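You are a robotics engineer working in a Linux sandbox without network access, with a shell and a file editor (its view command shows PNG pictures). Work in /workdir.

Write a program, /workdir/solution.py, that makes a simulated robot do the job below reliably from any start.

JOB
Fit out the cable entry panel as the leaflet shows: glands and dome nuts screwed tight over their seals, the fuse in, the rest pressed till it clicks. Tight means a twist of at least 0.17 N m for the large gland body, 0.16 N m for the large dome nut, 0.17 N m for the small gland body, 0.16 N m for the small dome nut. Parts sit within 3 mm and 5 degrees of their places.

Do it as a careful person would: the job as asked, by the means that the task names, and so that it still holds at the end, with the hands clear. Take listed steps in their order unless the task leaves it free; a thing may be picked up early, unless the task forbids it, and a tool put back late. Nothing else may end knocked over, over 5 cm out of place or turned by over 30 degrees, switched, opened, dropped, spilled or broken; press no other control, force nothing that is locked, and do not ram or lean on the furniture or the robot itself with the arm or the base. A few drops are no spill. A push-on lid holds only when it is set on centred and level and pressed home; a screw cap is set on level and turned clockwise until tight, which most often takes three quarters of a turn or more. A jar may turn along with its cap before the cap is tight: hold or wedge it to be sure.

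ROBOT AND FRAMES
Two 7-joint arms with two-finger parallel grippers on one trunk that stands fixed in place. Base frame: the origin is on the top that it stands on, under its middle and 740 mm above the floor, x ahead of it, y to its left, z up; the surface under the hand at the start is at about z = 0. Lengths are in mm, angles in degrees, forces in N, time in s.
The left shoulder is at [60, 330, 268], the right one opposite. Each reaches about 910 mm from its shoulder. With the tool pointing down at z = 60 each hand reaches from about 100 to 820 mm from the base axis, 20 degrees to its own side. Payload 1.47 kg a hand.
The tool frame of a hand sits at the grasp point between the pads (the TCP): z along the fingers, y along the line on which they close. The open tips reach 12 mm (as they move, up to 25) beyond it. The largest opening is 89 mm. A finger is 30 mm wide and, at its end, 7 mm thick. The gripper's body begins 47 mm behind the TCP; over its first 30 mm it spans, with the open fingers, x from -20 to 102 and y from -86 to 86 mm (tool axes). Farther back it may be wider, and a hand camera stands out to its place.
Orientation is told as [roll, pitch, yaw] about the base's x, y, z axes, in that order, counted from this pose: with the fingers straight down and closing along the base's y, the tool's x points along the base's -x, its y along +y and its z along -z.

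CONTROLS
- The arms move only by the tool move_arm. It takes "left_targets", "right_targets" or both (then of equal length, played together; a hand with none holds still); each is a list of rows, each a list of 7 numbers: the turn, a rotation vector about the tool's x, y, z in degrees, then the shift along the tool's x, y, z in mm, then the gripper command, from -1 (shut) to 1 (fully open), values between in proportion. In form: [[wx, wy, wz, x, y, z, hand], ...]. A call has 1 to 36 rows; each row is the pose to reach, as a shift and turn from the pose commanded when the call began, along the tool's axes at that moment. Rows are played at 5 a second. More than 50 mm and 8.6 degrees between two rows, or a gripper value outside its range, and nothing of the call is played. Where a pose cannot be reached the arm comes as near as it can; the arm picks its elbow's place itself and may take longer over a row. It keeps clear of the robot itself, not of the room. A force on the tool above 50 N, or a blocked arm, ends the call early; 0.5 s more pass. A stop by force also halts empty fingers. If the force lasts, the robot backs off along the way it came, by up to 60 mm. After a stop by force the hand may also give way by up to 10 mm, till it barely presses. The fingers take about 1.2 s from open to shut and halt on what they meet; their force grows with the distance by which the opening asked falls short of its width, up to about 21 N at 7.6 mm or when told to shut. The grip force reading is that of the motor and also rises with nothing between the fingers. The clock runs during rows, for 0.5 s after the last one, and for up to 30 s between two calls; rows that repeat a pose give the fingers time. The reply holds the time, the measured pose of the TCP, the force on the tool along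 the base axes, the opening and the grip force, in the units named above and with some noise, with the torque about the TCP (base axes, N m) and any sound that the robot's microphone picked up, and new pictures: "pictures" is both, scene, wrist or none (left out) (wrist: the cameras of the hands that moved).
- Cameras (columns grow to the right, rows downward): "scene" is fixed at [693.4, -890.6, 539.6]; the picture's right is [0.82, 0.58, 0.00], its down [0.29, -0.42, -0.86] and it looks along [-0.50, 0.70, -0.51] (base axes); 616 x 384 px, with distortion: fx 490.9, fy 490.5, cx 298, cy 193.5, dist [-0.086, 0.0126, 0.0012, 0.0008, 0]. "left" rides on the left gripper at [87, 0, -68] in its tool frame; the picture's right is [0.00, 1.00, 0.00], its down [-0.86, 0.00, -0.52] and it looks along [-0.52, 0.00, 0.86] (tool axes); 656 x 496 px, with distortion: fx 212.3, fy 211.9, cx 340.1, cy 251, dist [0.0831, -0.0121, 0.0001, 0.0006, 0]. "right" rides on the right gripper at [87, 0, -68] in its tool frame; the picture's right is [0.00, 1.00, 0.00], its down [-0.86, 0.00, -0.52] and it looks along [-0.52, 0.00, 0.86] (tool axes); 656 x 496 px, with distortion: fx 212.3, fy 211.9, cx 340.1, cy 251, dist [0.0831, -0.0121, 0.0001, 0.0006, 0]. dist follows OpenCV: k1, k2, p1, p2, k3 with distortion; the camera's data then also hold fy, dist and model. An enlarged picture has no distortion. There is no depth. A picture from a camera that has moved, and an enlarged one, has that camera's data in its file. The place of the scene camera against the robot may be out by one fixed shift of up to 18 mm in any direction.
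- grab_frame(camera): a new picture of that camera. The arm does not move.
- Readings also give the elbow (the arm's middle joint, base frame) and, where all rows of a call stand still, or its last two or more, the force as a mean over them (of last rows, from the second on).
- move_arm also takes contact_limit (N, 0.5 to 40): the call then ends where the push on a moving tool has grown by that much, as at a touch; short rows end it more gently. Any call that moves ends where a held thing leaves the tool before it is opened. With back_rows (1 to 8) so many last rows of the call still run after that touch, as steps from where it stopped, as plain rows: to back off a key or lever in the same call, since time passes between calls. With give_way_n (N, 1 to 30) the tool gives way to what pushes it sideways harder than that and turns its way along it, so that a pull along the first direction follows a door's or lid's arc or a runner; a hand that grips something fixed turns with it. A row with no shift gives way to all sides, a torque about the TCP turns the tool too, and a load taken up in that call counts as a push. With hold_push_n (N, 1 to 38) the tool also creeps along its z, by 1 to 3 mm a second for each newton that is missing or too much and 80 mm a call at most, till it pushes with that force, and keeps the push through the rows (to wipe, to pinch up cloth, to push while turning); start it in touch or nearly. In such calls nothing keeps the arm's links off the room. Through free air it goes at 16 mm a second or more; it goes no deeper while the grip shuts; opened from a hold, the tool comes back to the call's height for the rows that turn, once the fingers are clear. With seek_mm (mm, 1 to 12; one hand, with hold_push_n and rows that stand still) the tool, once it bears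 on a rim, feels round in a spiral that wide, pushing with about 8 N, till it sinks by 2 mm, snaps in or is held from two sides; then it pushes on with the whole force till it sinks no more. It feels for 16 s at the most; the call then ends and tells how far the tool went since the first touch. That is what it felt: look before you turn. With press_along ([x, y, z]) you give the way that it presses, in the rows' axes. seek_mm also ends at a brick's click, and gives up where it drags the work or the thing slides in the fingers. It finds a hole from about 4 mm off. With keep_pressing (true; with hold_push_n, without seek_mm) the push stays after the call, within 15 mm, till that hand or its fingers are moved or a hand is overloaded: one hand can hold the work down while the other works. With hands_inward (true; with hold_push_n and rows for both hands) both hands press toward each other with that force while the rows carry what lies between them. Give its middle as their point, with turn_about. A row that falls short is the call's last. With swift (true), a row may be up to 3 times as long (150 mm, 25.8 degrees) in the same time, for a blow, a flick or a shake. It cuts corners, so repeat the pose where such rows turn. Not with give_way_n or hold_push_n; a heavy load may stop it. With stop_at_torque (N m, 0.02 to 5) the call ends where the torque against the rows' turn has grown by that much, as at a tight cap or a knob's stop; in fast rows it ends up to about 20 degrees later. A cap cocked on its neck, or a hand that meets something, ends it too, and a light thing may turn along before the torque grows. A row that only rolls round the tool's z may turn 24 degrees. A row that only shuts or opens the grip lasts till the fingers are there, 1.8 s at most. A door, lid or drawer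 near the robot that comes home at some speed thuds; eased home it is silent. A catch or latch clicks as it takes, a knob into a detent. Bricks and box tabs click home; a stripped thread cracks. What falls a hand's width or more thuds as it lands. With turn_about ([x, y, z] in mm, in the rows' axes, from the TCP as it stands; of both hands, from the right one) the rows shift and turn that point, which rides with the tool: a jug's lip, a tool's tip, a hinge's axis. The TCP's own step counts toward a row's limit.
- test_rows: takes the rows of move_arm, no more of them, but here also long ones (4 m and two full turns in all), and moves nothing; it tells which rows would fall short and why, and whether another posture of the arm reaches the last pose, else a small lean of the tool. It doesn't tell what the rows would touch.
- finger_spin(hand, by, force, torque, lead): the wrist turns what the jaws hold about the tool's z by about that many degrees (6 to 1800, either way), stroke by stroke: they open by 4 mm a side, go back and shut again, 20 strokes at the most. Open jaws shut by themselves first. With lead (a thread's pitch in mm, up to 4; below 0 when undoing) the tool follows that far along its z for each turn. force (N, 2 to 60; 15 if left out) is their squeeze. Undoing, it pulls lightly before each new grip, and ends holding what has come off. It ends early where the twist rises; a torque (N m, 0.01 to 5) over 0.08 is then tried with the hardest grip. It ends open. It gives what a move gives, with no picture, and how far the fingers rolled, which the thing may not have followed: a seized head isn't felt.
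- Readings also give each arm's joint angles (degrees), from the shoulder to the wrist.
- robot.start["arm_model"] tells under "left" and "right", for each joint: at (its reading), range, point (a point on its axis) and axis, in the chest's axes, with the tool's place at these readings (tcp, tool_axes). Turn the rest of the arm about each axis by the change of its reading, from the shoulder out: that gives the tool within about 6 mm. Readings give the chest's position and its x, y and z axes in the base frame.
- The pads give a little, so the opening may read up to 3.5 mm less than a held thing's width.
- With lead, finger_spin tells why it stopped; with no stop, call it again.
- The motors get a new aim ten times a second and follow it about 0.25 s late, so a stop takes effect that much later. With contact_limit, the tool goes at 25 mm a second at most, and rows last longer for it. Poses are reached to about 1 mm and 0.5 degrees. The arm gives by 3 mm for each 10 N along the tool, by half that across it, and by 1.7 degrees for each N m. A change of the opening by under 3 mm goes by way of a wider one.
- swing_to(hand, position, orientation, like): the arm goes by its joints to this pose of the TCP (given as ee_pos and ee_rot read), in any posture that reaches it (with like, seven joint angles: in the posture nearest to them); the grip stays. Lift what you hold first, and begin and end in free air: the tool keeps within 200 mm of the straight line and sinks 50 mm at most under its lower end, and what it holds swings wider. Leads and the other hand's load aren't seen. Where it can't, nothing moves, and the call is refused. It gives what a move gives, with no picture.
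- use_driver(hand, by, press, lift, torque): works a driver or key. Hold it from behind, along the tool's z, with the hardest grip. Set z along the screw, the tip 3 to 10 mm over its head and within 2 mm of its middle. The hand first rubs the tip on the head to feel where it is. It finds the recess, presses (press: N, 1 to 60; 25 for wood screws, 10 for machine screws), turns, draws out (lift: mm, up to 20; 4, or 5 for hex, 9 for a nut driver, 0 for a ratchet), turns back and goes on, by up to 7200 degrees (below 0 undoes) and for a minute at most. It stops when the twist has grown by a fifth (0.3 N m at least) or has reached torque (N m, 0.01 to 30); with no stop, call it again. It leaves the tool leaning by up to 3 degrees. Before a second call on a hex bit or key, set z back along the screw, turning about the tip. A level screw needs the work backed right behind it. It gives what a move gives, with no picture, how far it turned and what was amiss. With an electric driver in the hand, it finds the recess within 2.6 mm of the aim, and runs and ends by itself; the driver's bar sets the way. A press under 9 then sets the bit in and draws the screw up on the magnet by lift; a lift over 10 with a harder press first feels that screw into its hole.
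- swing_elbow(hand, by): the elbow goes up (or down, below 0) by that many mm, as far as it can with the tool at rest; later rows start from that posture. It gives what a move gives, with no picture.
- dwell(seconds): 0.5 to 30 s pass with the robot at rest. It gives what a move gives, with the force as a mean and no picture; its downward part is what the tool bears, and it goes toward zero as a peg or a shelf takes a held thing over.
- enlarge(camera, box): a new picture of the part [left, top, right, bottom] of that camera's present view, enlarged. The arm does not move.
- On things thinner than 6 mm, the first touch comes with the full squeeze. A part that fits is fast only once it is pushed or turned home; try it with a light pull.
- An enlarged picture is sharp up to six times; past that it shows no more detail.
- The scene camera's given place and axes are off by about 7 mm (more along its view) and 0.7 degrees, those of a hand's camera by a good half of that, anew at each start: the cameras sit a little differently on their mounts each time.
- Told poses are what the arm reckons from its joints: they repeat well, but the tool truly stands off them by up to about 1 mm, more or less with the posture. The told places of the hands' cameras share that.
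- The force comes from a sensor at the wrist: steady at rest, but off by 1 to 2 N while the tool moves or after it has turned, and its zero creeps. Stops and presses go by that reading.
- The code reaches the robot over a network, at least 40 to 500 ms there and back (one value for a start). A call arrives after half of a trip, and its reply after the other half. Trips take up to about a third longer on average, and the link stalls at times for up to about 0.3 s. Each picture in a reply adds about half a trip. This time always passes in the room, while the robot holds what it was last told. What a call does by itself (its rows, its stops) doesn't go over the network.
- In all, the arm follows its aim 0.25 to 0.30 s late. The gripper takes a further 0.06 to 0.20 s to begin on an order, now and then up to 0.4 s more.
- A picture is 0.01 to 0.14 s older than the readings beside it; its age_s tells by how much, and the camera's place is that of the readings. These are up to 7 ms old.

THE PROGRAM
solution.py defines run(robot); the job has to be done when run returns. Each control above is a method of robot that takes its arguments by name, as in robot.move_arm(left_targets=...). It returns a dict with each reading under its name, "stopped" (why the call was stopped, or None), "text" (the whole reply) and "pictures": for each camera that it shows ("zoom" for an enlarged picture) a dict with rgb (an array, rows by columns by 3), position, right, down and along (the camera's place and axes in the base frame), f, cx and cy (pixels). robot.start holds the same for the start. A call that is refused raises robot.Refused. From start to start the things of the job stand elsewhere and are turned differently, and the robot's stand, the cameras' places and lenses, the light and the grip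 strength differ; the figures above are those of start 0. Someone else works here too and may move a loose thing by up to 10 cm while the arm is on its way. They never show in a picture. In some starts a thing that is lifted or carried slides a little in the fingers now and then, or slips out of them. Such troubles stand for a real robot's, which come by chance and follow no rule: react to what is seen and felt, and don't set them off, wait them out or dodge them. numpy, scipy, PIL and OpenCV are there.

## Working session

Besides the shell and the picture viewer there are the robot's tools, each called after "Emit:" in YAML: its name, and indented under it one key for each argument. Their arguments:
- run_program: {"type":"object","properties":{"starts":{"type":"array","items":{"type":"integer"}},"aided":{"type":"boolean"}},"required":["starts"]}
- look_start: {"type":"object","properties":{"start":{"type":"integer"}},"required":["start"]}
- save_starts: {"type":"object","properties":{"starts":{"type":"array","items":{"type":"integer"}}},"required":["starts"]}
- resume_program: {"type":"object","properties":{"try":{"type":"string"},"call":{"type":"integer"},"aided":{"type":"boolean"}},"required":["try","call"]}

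Start 0 reads:
t: 0.0
left_ee_pos: [389.2, -42.9, 305.6]
left_ee_rot: [0.0, 0.0, -0.1]
left_contact_force: [0.0, 0.0, 0.0]
left_moment: [0.0, 0.0, 0.0]
left_opening: 88.8
left_finger_force: 0.0
left_joint angles: [44.6, 3.5, 4.1, 100.1, -0.3, 76.4, -131.3]
left_elbow: [106.8, 278.1, 557.1]
right_ee_pos: [402.9, -440.6, 309.9]
right_ee_rot: [-0.1, 0.1, 0.0]
right_contact_force: [0.0, 0.0, 0.0]
right_moment: [0.0, 0.0, 0.0]
right_opening: 88.8
right_finger_force: 0.1
right_joint angles: [-56.5, -27.8, 30.9, 125.6, 14.0, 79.0, 148.7]
right_elbow: [29.1, -234.7, 548.1]
chest position: [-0.1, -0.0, 268.0]
chest axes: [[1.0, -0.0002, 0.0], [0.0002, 1.0, 0.0], [0.0, 0.0, 1.0]]
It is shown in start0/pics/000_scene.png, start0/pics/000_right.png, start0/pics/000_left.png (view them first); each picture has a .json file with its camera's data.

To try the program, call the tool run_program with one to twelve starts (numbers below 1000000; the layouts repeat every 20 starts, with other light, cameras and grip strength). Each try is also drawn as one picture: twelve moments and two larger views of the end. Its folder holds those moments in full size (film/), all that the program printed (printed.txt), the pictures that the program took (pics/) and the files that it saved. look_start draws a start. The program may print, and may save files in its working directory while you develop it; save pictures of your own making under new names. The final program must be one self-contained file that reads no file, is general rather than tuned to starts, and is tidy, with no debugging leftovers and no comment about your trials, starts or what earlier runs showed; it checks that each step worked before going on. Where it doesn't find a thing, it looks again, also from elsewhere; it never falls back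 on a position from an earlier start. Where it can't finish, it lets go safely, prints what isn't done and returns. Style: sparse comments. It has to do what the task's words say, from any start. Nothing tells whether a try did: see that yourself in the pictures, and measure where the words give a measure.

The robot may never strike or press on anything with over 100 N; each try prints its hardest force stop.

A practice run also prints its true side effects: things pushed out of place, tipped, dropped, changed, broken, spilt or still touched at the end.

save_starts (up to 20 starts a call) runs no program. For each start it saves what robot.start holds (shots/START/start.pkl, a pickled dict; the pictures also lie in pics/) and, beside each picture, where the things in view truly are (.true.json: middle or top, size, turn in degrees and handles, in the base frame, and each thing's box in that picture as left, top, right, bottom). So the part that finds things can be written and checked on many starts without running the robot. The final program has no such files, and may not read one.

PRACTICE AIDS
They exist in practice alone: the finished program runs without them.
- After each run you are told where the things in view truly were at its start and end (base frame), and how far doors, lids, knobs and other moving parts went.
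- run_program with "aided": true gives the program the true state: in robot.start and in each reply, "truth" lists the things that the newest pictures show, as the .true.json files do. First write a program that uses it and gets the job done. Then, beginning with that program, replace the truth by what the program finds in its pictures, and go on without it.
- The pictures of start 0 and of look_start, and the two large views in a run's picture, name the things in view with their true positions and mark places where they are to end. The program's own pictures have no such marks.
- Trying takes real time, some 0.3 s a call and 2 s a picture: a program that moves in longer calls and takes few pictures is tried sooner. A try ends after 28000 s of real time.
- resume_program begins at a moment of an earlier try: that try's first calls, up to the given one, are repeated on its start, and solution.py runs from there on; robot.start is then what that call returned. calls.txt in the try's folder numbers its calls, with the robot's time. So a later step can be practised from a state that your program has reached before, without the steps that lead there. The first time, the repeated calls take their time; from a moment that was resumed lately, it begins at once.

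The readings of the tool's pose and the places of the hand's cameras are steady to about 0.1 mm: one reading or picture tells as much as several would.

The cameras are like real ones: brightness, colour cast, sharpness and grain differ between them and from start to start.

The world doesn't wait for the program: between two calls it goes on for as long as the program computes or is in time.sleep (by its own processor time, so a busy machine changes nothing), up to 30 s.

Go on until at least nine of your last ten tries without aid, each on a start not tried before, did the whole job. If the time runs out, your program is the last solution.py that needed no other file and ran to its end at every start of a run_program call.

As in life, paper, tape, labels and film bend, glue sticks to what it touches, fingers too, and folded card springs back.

```bash
cd /workdir; ls -laR . | head -60; cat start0/pics/*.json; nproc; free -g; python3 -V; pip list 2>/dev/null
```

```text
.:
total 16
drwxr-xr-x  4 agent agent 4096 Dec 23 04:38 .
drwxr-xr-x 22 root  root  4096 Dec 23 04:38 ..
drwxr-xr-x  2 agent agent 4096 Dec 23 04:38 pics
drwxr-xr-x  3 agent agent 4096 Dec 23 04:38 start0

./pics:
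total 8
drwxr-xr-x 2 agent agent 4096 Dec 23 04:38 .
drwxr-xr-x 4 agent agent 4096 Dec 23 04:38 ..

./start0:
total 12
drwxr-xr-x 3 agent agent 4096 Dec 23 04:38 .
drwxr-xr-x 4 agent agent 4096 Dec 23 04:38 ..
drwxr-xr-x 2 agent agent 4096 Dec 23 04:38 pics

./start0/pics:
total 1268
drwxr-xr-x 2 agent agent   4096 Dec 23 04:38 .
drwxr-xr-x 3 agent agent   4096 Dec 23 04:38 ..
-rw-r--r-- 1 agent agent    270 Jan  1  1970 000_left.json
-rw-r--r-- 1 agent agent 511519 Jan  1  1970 000_left.png
-rw-r--r-- 1 agent agent    272 Jan  1  1970 000_right.json
-rw-r--r-- 1 agent agent 458778 Jan  1  1970 000_right.png
-rw-r--r-- 1 agent agent    272 Jan  1  1970 000_scene.json
-rw-r--r-- 1 agent agent 299602 Jan  1  1970 000_scene.png
{"position": [301.8, -42.3, 373.4], "right": [0.0011, 1.0, -0.0008], "down": [0.8554, -0.0005, 0.518], "along": [0.518, -0.0013, -0.8554], "f": 212.3, "cx": 340.1, "cy": 251.0, "fy": 211.9, "dist": [0.0831, -0.0121, 0.0001, 0.0006, 0], "model": "radial", "age_s": 0.031}{"position": [316.4, -439.5, 377.8], "right": [-0.0005, 1.0, -0.0021], "down": [0.8566, 0.0015, 0.5159], "along": [0.5159, -0.0015, -0.8566], "f": 212.3, "cx": 340.1, "cy": 251.0, "fy": 211.9, "dist": [0.0831, -0.0121, 0.0001, 0.0006, 0], "model": "radial", "age_s": 0.04}{"position": [693.4, -890.6, 539.6], "right": [0.8165, 0.5774, 0.0], "down": [0.2945, -0.4165, -0.8601], "along": [-0.4966, 0.7023, -0.5101], "f": 490.9, "cx": 298.0, "cy": 193.5, "fy": 490.5, "dist": [-0.086, 0.0126, 0.0012, 0.0008, 0], "model": "radial", "age_s": 0.039}2
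               total        used        free      shared  buff/cache   available
Mem:               3           0           3           0           0           3
Swap:              0           0           0
Python 3.13.15
```

View /workdir/start0/pics/000_scene.png

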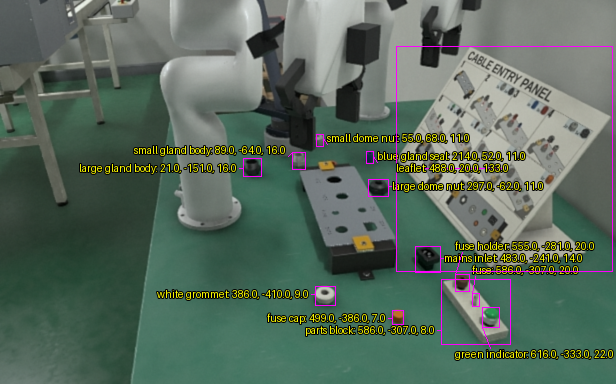

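View /workdir/start0/pics/000_right.png

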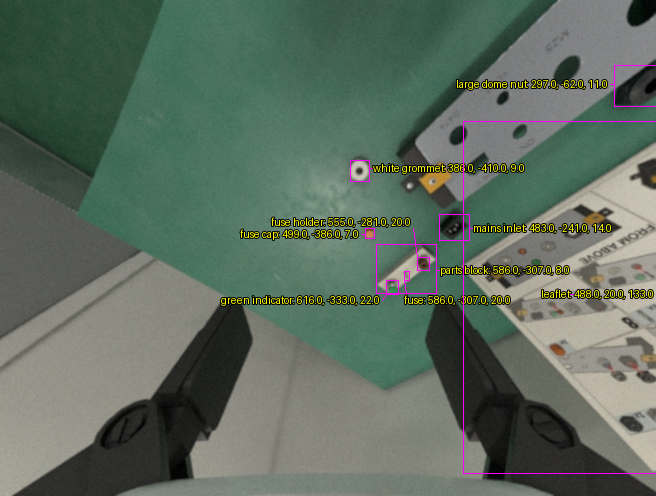

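View /workdir/start0/pics/000_left.png

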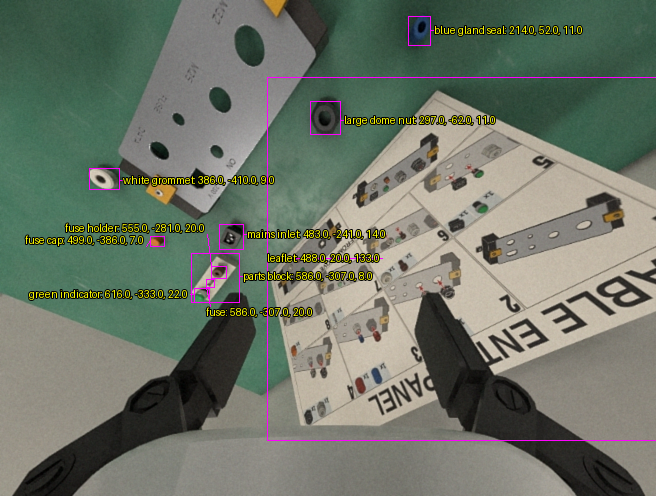

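Emit:
save_starts:
  starts: [0,1,2,3,4,5,6,7,8,9,10,11,12,13,14,15,16,17,18,19]

```text
shots/0: start.pkl, pics/000_scene.true.json, pics/000_right.true.json, pics/000_left.true.json
shots/1: start.pkl, pics/000_scene.true.json, pics/000_right.true.json, pics/000_left.true.json
shots/2: start.pkl, pics/000_scene.true.json, pics/000_right.true.json, pics/000_left.true.json
shots/3: start.pkl, pics/000_scene.true.json, pics/000_right.true.json, pics/000_left.true.json
shots/4: start.pkl, pics/000_scene.true.json, pics/000_right.true.json, pics/000_left.true.json
shots/5: start.pkl, pics/000_scene.true.json, pics/000_right.true.json, pics/000_left.true.json
shots/6: start.pkl, pics/000_scene.true.json, pics/000_right.true.json, pics/000_left.true.json
shots/7: start.pkl, pics/000_scene.true.json, pics/000_right.true.json, pics/000_left.true.json
shots/8: start.pkl, pics/000_scene.true.json, pics/000_right.true.json, pics/000_left.true.json
shots/9: start.pkl, pics/000_scene.true.json, pics/000_right.true.json, pics/000_left.true.json
shots/10: start.pkl, pics/000_scene.true.json, pics/000_right.true.json, pics/000_left.true.json
shots/11: start.pkl, pics/000_scene.true.json, pics/000_right.true.json, pics/000_left.true.json
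shots/12: start.pkl, pics/000_scene.true.json, pics/000_right.true.json, pics/000_left.true.json
shots/13: start.pkl, pics/000_scene.true.json, pics/000_right.true.json, pics/000_left.true.json
shots/14: start.pkl, pics/000_scene.true.json, pics/000_right.true.json, pics/000_left.true.json
shots/15: start.pkl, pics/000_scene.true.json, pics/000_right.true.json, pics/000_left.true.json
shots/16: start.pkl, pics/000_scene.true.json, pics/000_right.true.json, pics/000_left.true.json
shots/17: start.pkl, pics/000_scene.true.json, pics/000_right.true.json, pics/000_left.true.json
shots/18: start.pkl, pics/000_scene.true.json, pics/000_right.true.json, pics/000_left.true.json
shots/19: start.pkl, pics/000_scene.true.json, pics/000_right.true.json, pics/000_left.true.json
```

```bash
cd /workdir; python3 -c "
import numpy, scipy, cv2, PIL; print(numpy.__version__, scipy.__version__, cv2.__version__, PIL.__version__)
import pkgutil; print([m.name for m in pkgutil.iter_modules() if not m.name.startswith('_')][:400])"; which gcc g++ cc
```

```text
2.3.5 1.16.1 4.12.0 12.3.0
['cv2', 'robot_link', 'abc', 'antigravity', 'argparse', 'ast', 'asyncio', 'base64', 'bdb', 'bisect', 'bz2', 'cProfile', 'calendar', 'cmd', 'code', 'codecs', 'codeop', 'collections', 'colorsys', 'compileall', 'concurrent', 'configparser', 'contextlib', 'contextvars', 'copy', 'copyreg', 'csv', 'ctypes', 'curses', 'dataclasses', 'datetime', 'dbm', 'decimal', 'difflib', 'dis', 'doctest', 'email', 'encodings', 'ensurepip', 'enum', 'filecmp', 'fileinput', 'fnmatch', 'fractions', 'ftplib', 'functools', 'genericpath', 'getopt', 'getpass', 'gettext', 'glob', 'graphlib', 'gzip', 'hashlib', 'heapq', 'hmac', 'html', 'http', 'idlelib', 'imaplib', 'importlib', 'inspect', 'io', 'ipaddress', 'json', 'keyword', 'linecache', 'locale',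 'logging', 'lzma', 'mailbox', 'mimetypes', 'modulefinder', 'multiprocessing', 'netrc', 'ntpath', 'nturl2path', 'numbers', 'opcode', 'operator', 'optparse', 'os', 'pathlib', 'pdb', 'pickle', 'pickletools', 'pkgutil', 'platform', 'plistlib', 'poplib', 'posixpath', 'pprint', 'profile', 'pstats', 'pty', 'py_compile', 'pyclbr', 'pydoc', 'pydoc_data', 'queue', 'quopri', 'random', 're', 'reprlib', 'rlcompleter', 'runpy', 'sched', 'secrets', 'selectors', 'shelve', 'shlex', 'shutil', 'signal', 'site', 'smtplib', 'socket', 'socketserver', 'sqlite3', 'sre_compile', 'sre_constants', 'sre_parse', 'ssl', 'stat', 'statistics', 'string', 'stringprep', 'struct', 'subprocess', 'symtable', 'sysconfig', 'tabnanny', 'tarfile', 'tempfile', 'test', 'textwrap', 'this', 'threading', 'timeit', 'tkinter', 'token', 'tokenize', 'tomllib', 'trace', 'traceback', 'tracemalloc', 'tty', 'turtle', 'turtledemo', 'types', 'typing', 'unittest', 'urllib', 'uuid', 'venv', 'warnings', 'wave', 'weakref', 'webbrowser', 'wsgiref', 'xml', 'xmlrpc', 'zipapp', 'zipfile', 'zipimport', 'zoneinfo', 'array', 'binascii', 'cmath', 'fcntl', 'grp', 'math', 'mmap', 'pyexpat', 'readline', 'resource', 'select', 'syslog', 'termios', 'unicodedata', 'xxlimited', 'xxlimited_35', 'xxsubtype', 'zlib', 'OpenGL', 'PIL', 'absl', 'etils', 'fsspec', 'glfw', 'importlib_resources', 'mujoco', 'numpy', 'scipy', 'typing_extensions', 'zipp']which: no gcc in (/usr/local/sbin:/usr/local/bin:/usr/sbin:/usr/bin:/sbin:/bin)
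which: no g++ in (/usr/local/sbin:/usr/local/bin:/usr/sbin:/usr/bin:/sbin:/bin)
which: no cc in (/usr/local/sbin:/usr/local/bin:/usr/sbin:/usr/bin:/sbin:/bin)
```

```bash
cd /workdir; ls shots/0/pics; cat shots/0/pics/000_scene.true.json; echo; cat shots/0/pics/000_left.true.json; echo; python3 -c "
import pickle
d=pickle.load(open('shots/0/start.pkl','rb'))
for k,v in d.items():
    if k=='pictures':
        for c,p in v.items(): print(c,{kk:(vv if kk!='rgb' else vv.shape) for kk,vv in p.items()})
    else: print(k,':',v)
"
```

```text
000_left.json
000_left.png
000_left.true.json
000_right.json
000_right.png
000_right.true.json
000_scene.json
000_scene.png
000_scene.true.json
{"time_s": 0.0, "things": [{"name": "blue gland seal", "centre": [214.0, 52.0, 11.0], "size": [18.0, 18.0, 22.0], "yaw": -67.0, "tilt": 0, "foot_top_z": [0.0, 22.0], "box": [366, 151, 373, 163]}, {"name": "fuse", "centre": [586.0, -307.0, 20.0], "size": [6.0, 6.0, 32.0], "yaw": -41.0, "tilt": 0, "foot_top_z": [4.0, 36.0], "box": [472, 293, 479, 306]}, {"name": "large gland body", "centre": [21.0, -151.0, 16.0], "size": [43.0, 37.0, 31.0], "yaw": -25.0, "tilt": 0, "foot_top_z": [0.0, 31.0], "box": [243, 158, 261, 176]}, {"name": "large dome nut", "centre": [297.0, -62.0, 11.0], "size": [43.0, 37.0, 21.0], "yaw": -34.0, "tilt": 0, "foot_top_z": [0.0, 21.0], "box": [368, 179, 388, 196]}, {"name": "small gland body", "centre": [89.0, -64.0, 16.0], "size": [35.0, 30.0, 31.0], "yaw": -59.0, "tilt": 0, "foot_top_z": [0.0, 31.0], "box": [292, 152, 305, 169]}, {"name": "small dome nut", "centre": [55.0, 68.0, 11.0], "size": [35.0, 30.0, 21.0], "yaw": -55.0, "tilt": 0, "foot_top_z": [0.0, 21.0], "box": [316, 134, 323, 146]}, {"name": "mains inlet", "centre": [483.0, -241.0, 14.0], "size": [36.0, 28.0, 27.0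], "yaw": -34.0, "tilt": 0, "foot_top_z": [0.0, 27.0], "box": [415, 246, 440, 272]}, {"name": "green indicator", "centre": [616.0, -333.0, 22.0], "size": [22.0, 22.0, 36.0], "yaw": -41.0, "tilt": 0, "foot_top_z": [4.0, 40.0], "box": [482, 307, 499, 327]}, {"name": "white grommet", "centre": [386.0, -410.0, 9.0], "size": [30.0, 30.0, 17.0], "yaw": -35.0, "tilt": 0, "foot_top_z": [0.0, 17.0], "box": [315, 286, 335, 305]}, {"name": "fuse holder", "centre": [555.0, -281.0, 20.0], "size": [20.0, 20.0, 31.0], "yaw": -41.0, "tilt": 0, "foot_top_z": [4.0, 35.0], "box": [455, 274, 469, 291]}, {"name": "fuse cap", "centre": [499.0, -386.0, 7.0], "size": [16.0, 16.0, 14.0], "yaw": -79.0, "tilt": 0, "foot_top_z": [0.0, 14.0], "box": [392, 310, 403, 324]}, {"name": "leaflet", "centre": [488.0, 20.0, 133.0], "size": [420.0, 193.0, 265.0], "yaw": -42.0, "tilt": 0, "foot_top_z": [0.0, 265.0], "box": [396, 46, 612, 271]}, {"name": "parts block", "centre": [586.0, -307.0, 8.0], "size": [120.0, 40.0, 16.0], "yaw": -41.0, "tilt": 0, "foot_top_z": [0.0, 16.0], "box": [441, 279, 510, 344]}]}
{"time_s": 0.0, "things": [{"name": "blue gland seal", "centre": [214.0, 52.0, 11.0], "size": [18.0, 18.0, 22.0], "yaw": -67.0, "tilt": 0, "foot_top_z": [0.0, 22.0], "box": [408, 16, 430, 45]}, {"name": "fuse", "centre": [586.0, -307.0, 20.0], "size": [6.0, 6.0, 32.0], "yaw": -41.0, "tilt": 0, "foot_top_z": [4.0, 36.0], "box": [206, 279, 214, 287]}, {"name": "large gland body", "centre": [21.0, -151.0, 16.0], "size": [43.0, 37.0, 31.0], "yaw": -25.0, "tilt": 0, "foot_top_z": [0.0, 31.0]}, {"name": "large dome nut", "centre": [297.0, -62.0, 11.0], "size": [43.0, 37.0, 21.0], "yaw": -34.0, "tilt": 0, "foot_top_z": [0.0, 21.0], "box": [310, 101, 340, 134]}, {"name": "small gland body", "centre": [89.0, -64.0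, 16.0], "size": [35.0, 30.0, 31.0], "yaw": -59.0, "tilt": 0, "foot_top_z": [0.0, 31.0]}, {"name": "small dome nut", "centre": [55.0, 68.0, 11.0], "size": [35.0, 30.0, 21.0], "yaw": -55.0, "tilt": 0, "foot_top_z": [0.0, 21.0]}, {"name": "mains inlet", "centre": [483.0, -241.0, 14.0], "size": [36.0, 28.0, 27.0], "yaw": -34.0, "tilt": 0, "foot_top_z": [0.0, 27.0], "box": [219, 224, 243, 249]}, {"name": "green indicator", "centre": [616.0, -333.0, 22.0], "size": [22.0, 22.0, 36.0], "yaw": -41.0, "tilt": 0, "foot_top_z": [4.0, 40.0], "box": [194, 288, 209, 302]}, {"name": "white grommet", "centre": [386.0, -410.0, 9.0], "size": [30.0, 30.0, 17.0], "yaw": -35.0, "tilt": 0, "foot_top_z": [0.0, 17.0], "box": [89, 168, 119, 189]}, {"name": "fuse holder", "centre": [555.0, -281.0, 20.0], "size": [20.0, 20.0, 31.0], "yaw": -41.0, "tilt": 0, "foot_top_z": [4.0, 35.0], "box": [211, 266, 226, 278]}, {"name": "fuse cap", "centre": [499.0, -386.0, 7.0], "size": [16.0, 16.0, 14.0], "yaw": -79.0, "tilt": 0, "foot_top_z": [0.0, 14.0], "box": [150, 236, 164, 246]}, {"name": "leaflet", "centre": [488.0, 20.0, 133.0], "size": [420.0, 193.0, 265.0], "yaw": -42.0, "tilt": 0, "foot_top_z": [0.0, 265.0], "box": [267, 77, 689, 440]}, {"name": "parts block", "centre": [586.0, -307.0, 8.0], "size": [120.0, 40.0, 16.0], "yaw": -41.0, "tilt": 0, "foot_top_z": [0.0, 16.0], "box": [191, 253, 239, 302]}]}
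stopped : None
text : t: 0.0
left_ee_pos: [389.2, -42.9, 305.6]
left_ee_rot: [0.0, 0.0, -0.1]
left_contact_force: [0.0, 0.0, 0.0]
left_moment: [0.0, 0.0, 0.0]
left_opening: 88.8
left_finger_force: 0.0
left_joint angles: [44.6, 3.5, 4.1, 100.1, -0.3, 76.4, -131.3]
left_elbow: [106.8, 278.1, 557.1]
right_ee_pos: [402.9, -440.6, 309.9]
right_ee_rot: [-0.1, 0.1, 0.0]
right_contact_force: [0.0, 0.0, 0.0]
right_moment: [0.0, 0.0, 0.0]
right_opening: 88.8
right_finger_force: 0.1
right_joint angles: [-56.5, -27.8, 30.9, 125.6, 14.0, 79.0, 148.7]
right_elbow: [29.1, -234.7, 548.1]
chest position: [-0.1, -0.0, 268.0]
chest axes: [[1.0, -0.0002, 0.0], [0.0002, 1.0, 0.0], [0.0, 0.0, 1.0]]
t : 0.0
left_ee_pos : [389.2, -42.9, 305.6]
left_ee_rot : [0.0, 0.0, -0.1]
left_contact_force : [0.0, 0.0, 0.0]
left_moment : [0.0, 0.0, 0.0]
left_opening : 88.8
left_finger_force : 0.0
left_joint angles : [44.6, 3.5, 4.1, 100.1, -0.3, 76.4, -131.3]
left_elbow : [106.8, 278.1, 557.1]
right_ee_pos : [402.9, -440.6, 309.9]
right_ee_rot : [-0.1, 0.1, 0.0]
right_contact_force : [0.0, 0.0, 0.0]
right_moment : [0.0, 0.0, 0.0]
right_opening : 88.8
right_finger_force : 0.1
right_joint angles : [-56.5, -27.8, 30.9, 125.6, 14.0, 79.0, 148.7]
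right_elbow : [29.1, -234.7, 548.1]
chest position : [-0.1, -0.0, 268.0]
chest axes : [[1.0, -0.0002, 0.0], [0.0002, 1.0, 0.0], [0.0, 0.0, 1.0]]
scene {'position': array([ 693.4, -890.6,  539.6]), 'right': array([0.8165, 0.5774, 0.    ]), 'down': array([ 0.2945, -0.4165, -0.8601]), 'along': array([-0.4966,  0.7023, -0.5101]), 'f': 490.9, 'cx': 298.0, 'cy': 193.5, 'fy': 490.5, 'dist': array([-0.086 ,  0.0126,  0.0012,  0.0008,  0.    ]), 'model': 'radial', 'age_s': 0.039, 'rgb': (384, 616, 3)}
right {'position': array([ 316.4, -439.5,  377.8]), 'right': array([-5.0e-04,  1.0e+00, -2.1e-03]), 'down': array([0.8566, 0.0015, 0.5159]), 'along': array([ 0.5159, -0.0015, -0.8566]), 'f': 212.3, 'cx': 340.1, 'cy': 251.0, 'fy': 211.9, 'dist': array([ 0.0831, -0.0121,  0.0001,  0.0006,  0.    ]), 'model': 'radial', 'age_s': 0.04, 'rgb': (496, 656, 3)}
left {'position': array([301.8, -42.3, 373.4]), 'right': array([ 1.1e-03,  1.0e+00, -8.0e-04]), 'down': array([ 8.554e-01, -5.000e-04,  5.180e-01]), 'along': array([ 0.518 , -0.0013, -0.8554]), 'f': 212.3, 'cx': 340.1, 'cy': 251.0, 'fy': 211.9, 'dist': array([ 0.0831, -0.0121,  0.0001,  0.0006,  0.    ]), 'model': 'radial', 'age_s': 0.031, 'rgb': (496, 656, 3)}
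arm_model : {'left': {'at': [44.63, 3.5, 4.06, 100.05, -0.27, 76.41, -131.29], 'range': [[-175.0, 175.0], [-116.0, 118.0], [-175.0, 175.0], [-3.0, 181.0], [-175.0, 175.0], [-95.0, 178.0], [-175.0, 175.0]], 'point': [[60.0, 330.0, 0.0], [60.0, 330.0, 0.0], [72.7, 317.4, 292.5], [107.3, 278.1, 289.3], [339.1, 14.3, 284.4], [339.1, 14.3, 284.4], [389.3, -42.8, 187.5]], 'axis': [[0.0, 0.0, -1.0], [0.7026, 0.7116, 0.0], [-0.0434, 0.0429, -0.9981], [0.7511, 0.6602, -0.0043], [-0.6411, 0.7309, 0.2342], [0.7518, 0.6594, 0.0003], [-0.0008, 0.0005, 1.0]], 'slides': [False, False, False, False, False, False, False], 'tcp': [389.4, -42.9, 37.7], 'tool_axes': [[-1.0, 0.0007, -0.0008], [0.0007, 1.0, -0.0005], [0.0008, -0.0005, -1.0]]}, 'right': {'at': [-56.47, -27.76, 30.89, 125.64, 13.97, 79.02, 148.66], 'range': [[-175.0, 175.0], [-116.0, 118.0], [-175.0, 175.0], [-3.0, 181.0], [-175.0, 175.0], [-95.0, 178.0], [-175.0, 175.0]], 'point': [[60.0, -330.0, 0.0], [60.0, -330.0, 0.0], [-15.4, -216.2, 259.3], [29.1, -234.6, 280.3], [338.4, -400.6, 288.7], [338.4, -400.6, 288.7], [403.2, -440.3, 191.7]], 'axis': [[0.0, 0.0, 1.0], [0.8336, 0.5524, 0.0], [-0.2573, 0.3883, 0.8849], [0.4644, 0.8527, -0.2391], [0.8386, -0.5102, -0.1908], [0.5194, 0.8545, -0.0022], [-0.0015, -0.0017, -1.0]], 'slides': [False, False, False, False, False, False, False], 'tcp': [403.0, -440.5, 41.9], 'tool_axes': [[-1.0, -0.0009, 0.0015], [-0.0009, 1.0, -0.0017], [-0.0015, -0.0017, -1.0]]}}
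```

```bash
cd /workdir; mkdir -p v; python3 -c "
from PIL import Image, ImageDraw
for part in range(2):
    W=Image.new('RGB',(616*3,384*4))
    for i in range(10):
        s=part*10+i
        im=Image.open(f'shots/{s}/pics/000_scene.png').convert('RGB')
        ImageDraw.Draw(im).text((5,5),str(s),fill=(255,255,0))
        W.paste(im,((i%3)*616,(i//3)*384))
    W.save(f'v/scenes{part}.png')
"
```

```text
(no output)
```

View /workdir/v/scenes0.png

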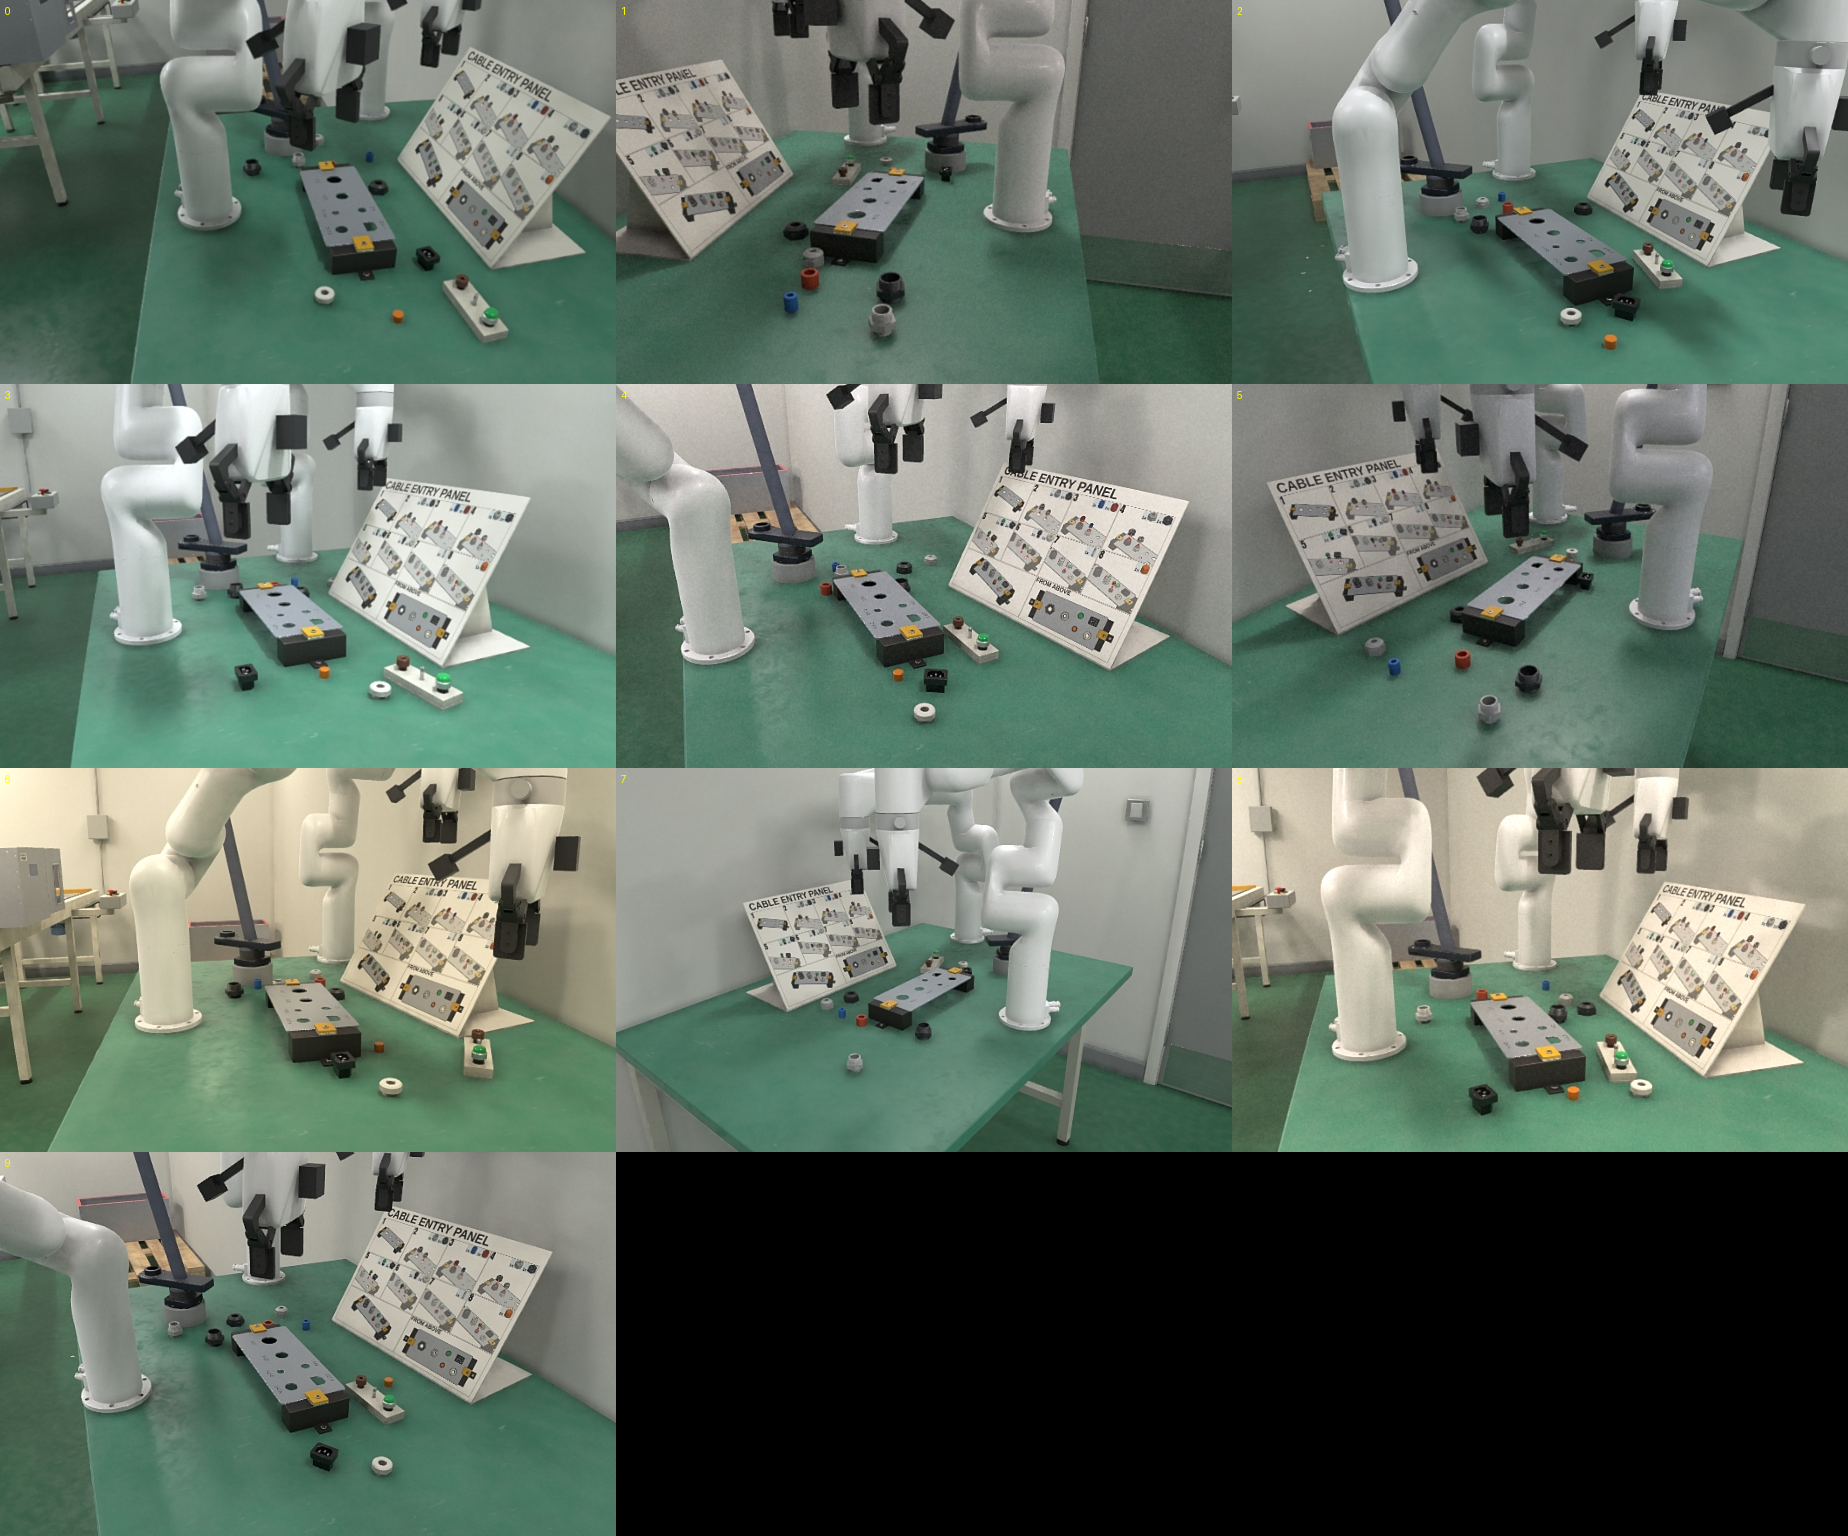

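View /workdir/v/scenes1.png

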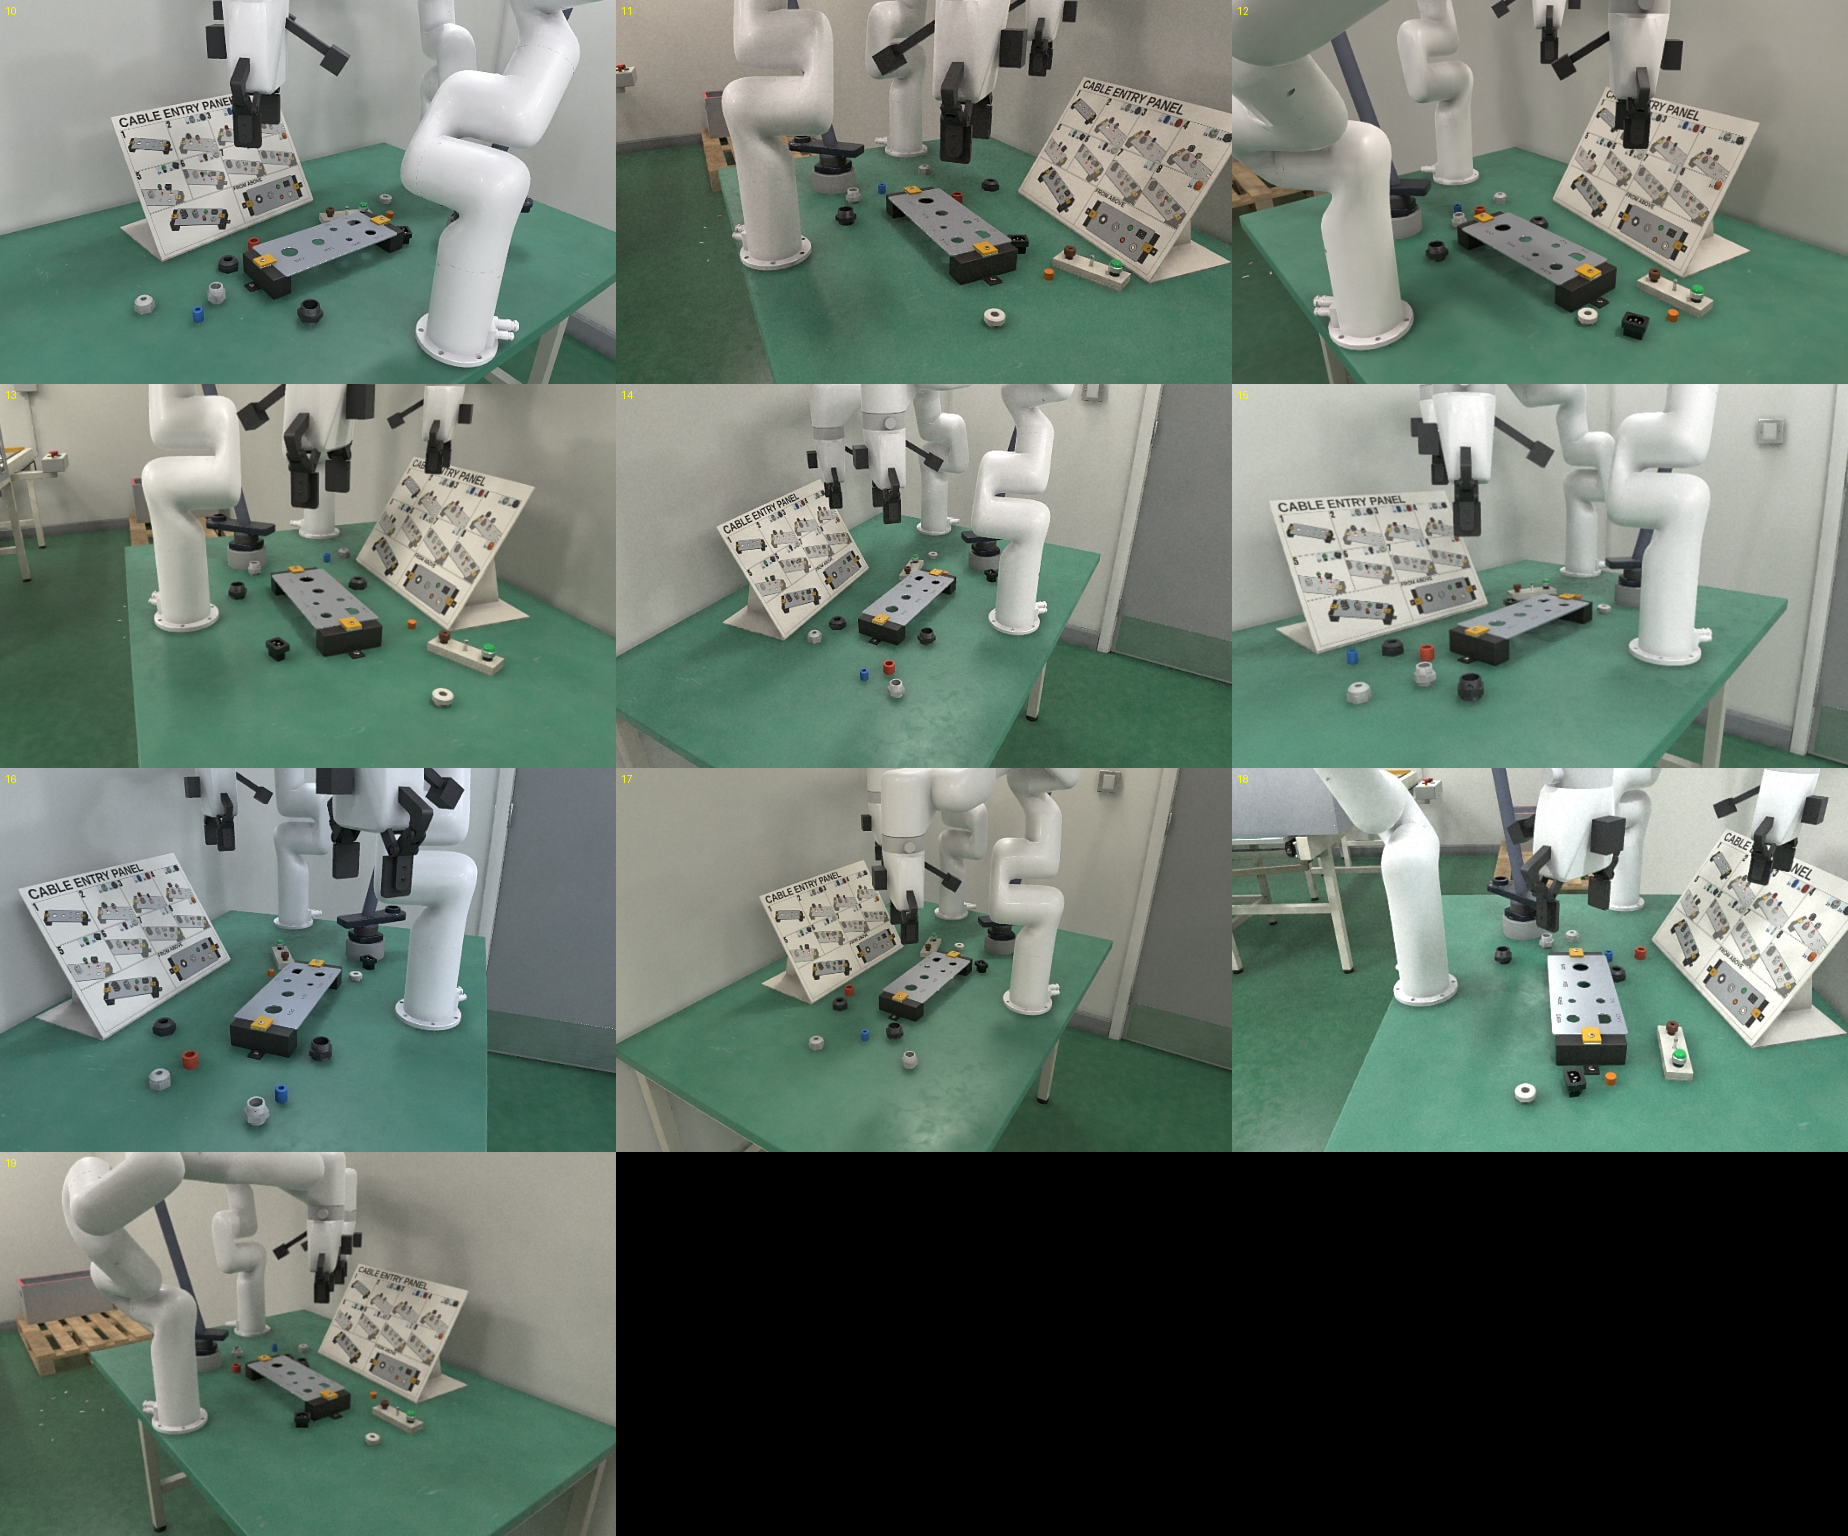

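```bash
cd /workdir; python3 -c "
import json,pickle
for s in range(20):
    T={}
    for c in ['scene','left','right']:
        for t in json.load(open(f'shots/{s}/pics/000_{c}.true.json'))['things']: T[t['name']]=t
    d=pickle.load(open(f'shots/{s}/start.pkl','rb'))
    print(s,d['left_ee_pos'],d['right_ee_pos'],d['pictures']['scene']['position'])
    print('   ','; '.join(f\"{n} {int(t['centre'][0])},{int(t['centre'][1])},{int(t['centre'][2])} y{int(t['yaw'])}\" for n,t in sorted(T.items())))
"
```

```text
0 [389.2, -42.9, 305.6] [402.9, -440.6, 309.9] [ 693.4 -890.6  539.6]
    blue gland seal 214,52,11 y-67; fuse 586,-307,20 y-41; fuse cap 499,-386,7 y-79; fuse holder 555,-281,20 y-41; green indicator 616,-333,22 y-41; large dome nut 297,-62,11 y-34; large gland body 21,-151,16 y-25; leaflet 488,20,133 y-42; mains inlet 483,-241,14 y-34; parts block 586,-307,8 y-41; small dome nut 55,68,11 y-55; small gland body 89,-64,16 y-59; white grommet 386,-410,9 y-35
1 [433.4, 472.2, 269.7] [385.1, 70.3, 333.8] [654.3 927.1 372.7]
    blue gland seal 515,409,11 y-131; fuse 239,-48,20 y-126; fuse holder 263,-16,20 y-126; green indicator 216,-81,22 y-126; large dome nut 440,196,11 y-76; large gland body 389,447,16 y-116; leaflet 553,-17,133 y-130; mains inlet 51,79,14 y-128; parts block 239,-48,8 y-126; red gland seal 474,366,11 y-161; small dome nut 447,304,11 y-108; small gland body 433,508,16 y-105; white grommet 118,-87,9 y-117
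2 [462.6, -17.4, 305.8] [665.2, -329.8, 216.3] [ 552.2 -962.5  400.7]
    blue gland seal 112,103,11 y-58; fuse 507,-163,20 y-62; fuse cap 468,-402,7 y-80; fuse holder 488,-127,20 y-62; green indicator 526,-198,22 y-62; large dome nut 320,87,11 y7; large gland body 140,-93,16 y-73; leaflet 521,99,133 y-47; mains inlet 477,-320,14 y-10; parts block 507,-163,8 y-62; red gland seal 156,31,11 y-75; small dome nut 84,47,11 y-1; small gland body 79,-54,16 y-43; white grommet 404,-364,9 y-63
3 [391.6, 8.2, 265.4] [408.2, -493.8, 261.7] [ 682.5 -987.2  353.9]
    blue gland seal 184,57,11 y-58; fuse 579,-336,20 y-33; fuse cap 435,-356,7 y-23; fuse holder 546,-314,20 y-33; green indicator 613,-358,22 y-33; large dome nut 231,-9,11 y-48; large gland body 95,-70,16 y-24; leaflet 505,-44,133 y-42; mains inlet 340,-431,14 y-44; parts block 579,-336,8 y-33; red gland seal 159,1,11 y-26; small dome nut 274,93,11 y12; small gland body 30,-124,16 y-14; white grommet 530,-380,9 y-60
4 [497.3, 109.7, 282.0] [384.5, -256.7, 336.2] [ 648.9 -905.7  451.4]
    blue gland seal 79,60,11 y-17; fuse 475,-161,20 y-42; fuse cap 397,-303,7 y-51; fuse holder 445,-135,20 y-42; green indicator 504,-188,22 y-42; large dome nut 235,121,11 y-15; large gland body 276,0,16 y1; leaflet 591,34,133 y-33; mains inlet 461,-306,14 y15; parts block 475,-161,8 y-42; red gland seal 124,-61,11 y-48; small dome nut 277,192,11 y-26; small gland body 116,23,16 y-18; white grommet 469,-379,9 y-48
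5 [400.3, 449.3, 266.7] [458.5, 64.0, 272.8] [ 536.6 1004.8  440.2]
    blue gland seal 567,365,11 y-111; fuse holder 225,-83,20 y-162; green indicator 149,-108,22 y-162; large dome nut 436,223,11 y-95; large gland body 375,466,16 y-118; leaflet 548,17,133 y-144; mains inlet 150,170,14 y-129; parts block 187,-96,8 y-162; red gland seal 459,378,11 y-120; small dome nut 596,292,11 y-128; small gland body 447,515,16 y-104; white grommet 110,-6,9 y-118
6 [462.9, -5.1, 345.9] [665.3, -330.1, 215.8] [ 750.8 -919.7  317. ]
    blue gland seal 54,-48,11 y-14; fuse 601,-195,20 y-74; fuse cap 455,-239,7 y-18; fuse holder 590,-157,20 y-74; green indicator 612,-234,22 y-74; large dome nut 249,-17,11 y5; large gland body 53,-131,16 y-31; leaflet 421,75,133 y-32; mains inlet 446,-345,14 y-42; parts block 601,-195,8 y-74; red gland seal 175,38,11 y-77; small dome nut 120,106,11 y-2; small gland body 121,-57,16 y-37; white grommet 530,-364,9 y-28
7 [379.1, 503.6, 326.6] [454.9, 87.4, 294.8] [ 450.8 1380.4  548.3]
    blue gland seal 506,261,11 y-170; fuse holder 249,-20,20 y-115; green indicator 214,-92,22 y-115; large dome nut 484,165,11 y-133; large gland body 319,388,16 y-100; leaflet 562,5,133 y-136; mains inlet 144,47,14 y-99; parts block 231,-56,8 y-115; red gland seal 459,310,11 y-99; small dome nut 547,201,11 y-74; small gland body 475,506,16 y-93; white grommet 138,-37,9 y-143
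8 [462.9, -10.2, 311.2] [479.1, -441.1, 332.1] [ 651.4 -907.6  351.3]
    blue gland seal 190,127,11 y-23; fuse 465,-203,20 y-61; fuse cap 444,-331,7 y-40; fuse holder 446,-168,20 y-61; green indicator 485,-238,22 y-61; large dome nut 336,14,11 y0; large gland body 301,-59,16 y-12; leaflet 537,31,133 y-49; mains inlet 347,-415,14 y-31; parts block 465,-203,8 y-61; red gland seal 94,-12,11 y-25; small dome nut 275,48,11 y-29; small gland body 66,-186,16 y-38; white grommet 527,-279,9 y-65
9 [462.0, 27.3, 320.3] [392.5, -347.7, 307.8] [ 629.  -893.7  500.1]
    blue gland seal 291,57,11 y-41; fuse 508,-186,20 y-39; fuse cap 520,-113,7 y-22; fuse holder 477,-161,20 y-39; green indicator 539,-211,22 y-39; large dome nut 125,22,11 y-28; large gland body 130,-87,16 y-20; leaflet 560,77,133 y-36; mains inlet 474,-370,14 y-9; parts block 508,-186,8 y-39; red gland seal 213,16,11 y-67; small dome nut 209,108,11 y6; small gland body 28,-87,16 y-61; white grommet 559,-352,9 y-35
10 [349.2, 401.1, 350.7] [493.7, -26.9, 358.8] [203.6 962.8 515.8]
    blue gland seal 474,359,11 y-150; fuse 268,-44,20 y-156; fuse cap 170,-80,7 y-158; fuse holder 304,-28,20 y-156; green indicator 231,-60,22 y-156; large dome nut 473,199,11 y-79; large gland body 293,322,16 y-117; leaflet 561,-20,133 y-126; mains inlet 141,28,14 y-74; parts block 268,-44,8 y-156; red gland seal 442,122,11 y-152; small dome nut 575,349,11 y-87; small gland body 461,302,16 y-128; white grommet 182,-159,9 y-104
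11 [463.0, -10.9, 311.5] [435.4, -459.1, 284.7] [ 557.3 -947.   422.9]
    blue gland seal 124,3,11 y-14; fuse 596,-211,20 y-23; fuse cap 531,-247,7 y-40; fuse holder 559,-195,20 y-23; green indicator 633,-226,22 y-23; large dome nut 357,118,11 y-58; large gland body 120,-171,16 y-29; leaflet 631,10,133 y-51; mains inlet 467,-172,14 y19; parts block 596,-211,8 y-23; red gland seal 304,6,11 y-25; small dome nut 174,166,11 y-4; small gland body 87,-71,16 y-24; white grommet 471,-397,9 y-15
12 [319.5, 25.4, 364.3] [435.3, -279.9, 296.7] [ 351.2 -938.3  462.7]
    blue gland seal 112,88,11 y-70; fuse 534,-232,20 y-44; fuse cap 521,-291,7 y-58; fuse holder 506,-204,20 y-44; green indicator 563,-260,22 y-44; large dome nut 300,26,11 y-52; large gland body 113,-120,16 y-50; leaflet 525,57,133 y-56; mains inlet 457,-330,14 y-24; parts block 534,-232,8 y-44; red gland seal 166,76,11 y-31; small dome nut 202,165,11 y-40; small gland body 129,17,16 y-7; white grommet 389,-303,9 y-23
13 [462.5, -7.8, 282.9] [414.0, -489.0, 313.5] [  640.4 -1027.3   428.1]
    blue gland seal 181,100,11 y-77; fuse 580,-258,20 y-20; fuse cap 472,-182,7 y-81; fuse holder 542,-244,20 y-20; green indicator 618,-271,22 y-20; large dome nut 312,-32,11 y-31; large gland body 95,-197,16 y-9; leaflet 464,46,133 y-46; mains inlet 293,-385,14 y-29; parts block 580,-258,8 y-20; red gland seal 269,-71,11 y-24; small dome nut 208,154,11 y-47; small gland body 58,-61,16 y-60; white grommet 570,-401,9 y-66
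14 [392.4, 407.7, 352.2] [456.4, 77.9, 278.5] [ 568.5 1264.7  658.9]
    blue gland seal 459,451,11 y-104; fuse 231,-9,20 y-122; fuse holder 253,25,20 y-122; green indicator 210,-43,22 y-122; large dome nut 486,231,11 y-74; large gland body 295,356,16 y-144; leaflet 558,39,133 y-129; mains inlet 24,104,14 y-82; parts block 231,-9,8 y-122; red gland seal 404,441,11 y-130; small dome nut 545,278,11 y-108; small gland body 407,518,16 y-140; white grommet 140,-87,9 y-156
15 [404.1, 497.6, 258.8] [454.4, 87.9, 302.0] [ 411.1 1107.1  332.4]
    blue gland seal 604,311,11 y-106; fuse holder 283,-70,20 y-163; green indicator 206,-93,22 y-163; large dome nut 542,270,11 y-138; large gland body 405,458,16 y-152; leaflet 580,55,133 y-139; mains inlet 309,46,14 y-69; parts block 244,-81,8 y-163; red gland seal 479,306,11 y-164; small dome nut 566,447,11 y-93; small gland body 475,406,16 y-129; white grommet 103,83,9 y-165
16 [344.9, 536.0, 335.7] [385.7, 71.3, 322.3] [603.6 949.4 427.1]
    blue gland seal 415,446,11 y-132; fuse 209,-55,20 y-103; fuse cap 270,23,7 y-158; fuse holder 218,-17,20 y-103; green indicator 199,-94,22 y-103; large dome nut 540,179,11 y-119; large gland body 314,371,16 y-119; leaflet 552,-41,133 y-139; mains inlet 40,80,14 y-86; parts block 209,-55,8 y-103; red gland seal 518,308,11 y-147; small dome nut 571,337,11 y-99; small gland body 462,471,16 y-149; white grommet 104,129,9 y-121
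17 [421.6, 482.8, 306.0] [383.9, 77.0, 328.8] [ 590.1 1304.3  661.2]
    blue gland seal 494,396,11 y-165; fuse 218,-40,20 y-119; fuse holder 238,-5,20 y-119; green indicator 199,-75,22 y-119; large dome nut 535,242,11 y-94; large gland body 426,400,16 y-152; leaflet 519,0,133 y-137; mains inlet 115,134,14 y-80; parts block 218,-40,8 y-119; red gland seal 505,182,11 y-143; small dome nut 604,398,11 y-110; small gland body 416,513,16 y-91; white grommet 130,-22,9 y-142
18 [544.7, 19.9, 278.6] [433.6, -330.5, 277.5] [ 806.3 -760.1  519.6]
    blue gland seal 242,26,11 y-69; fuse 519,-166,20 y-52; fuse cap 484,-289,7 y-67; fuse holder 494,-135,20 y-52; green indicator 544,-198,22 y-52; large dome nut 300,-25,11 y13; large gland body 80,-140,16 y-45; leaflet 485,137,133 y-34; mains inlet 455,-340,14 y-35; parts block 519,-166,8 y-52; red gland seal 285,86,11 y-74; small dome nut 116,49,11 y-43; small gland body 100,-22,16 y-67; white grommet 417,-402,9 y-78
19 [387.3, 58.7, 266.0] [381.0, -262.9, 300.2] [  507.9 -1252.5   544. ]
    blue gland seal 179,148,11 y-37; fuse 551,-250,20 y-44; fuse cap 494,-138,7 y-83; fuse holder 522,-222,20 y-44; green indicator 579,-278,22 y-44; large dome nut 236,67,11 y-18; large gland body 288,16,16 y-5; leaflet 529,63,133 y-48; mains inlet 340,-305,14 y7; parts block 551,-250,8 y-44; red gland seal 108,-30,11 y-61; small dome nut 269,163,11 y-38; small gland body 78,80,16 y-34; white grommet 498,-356,9 y-8
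```

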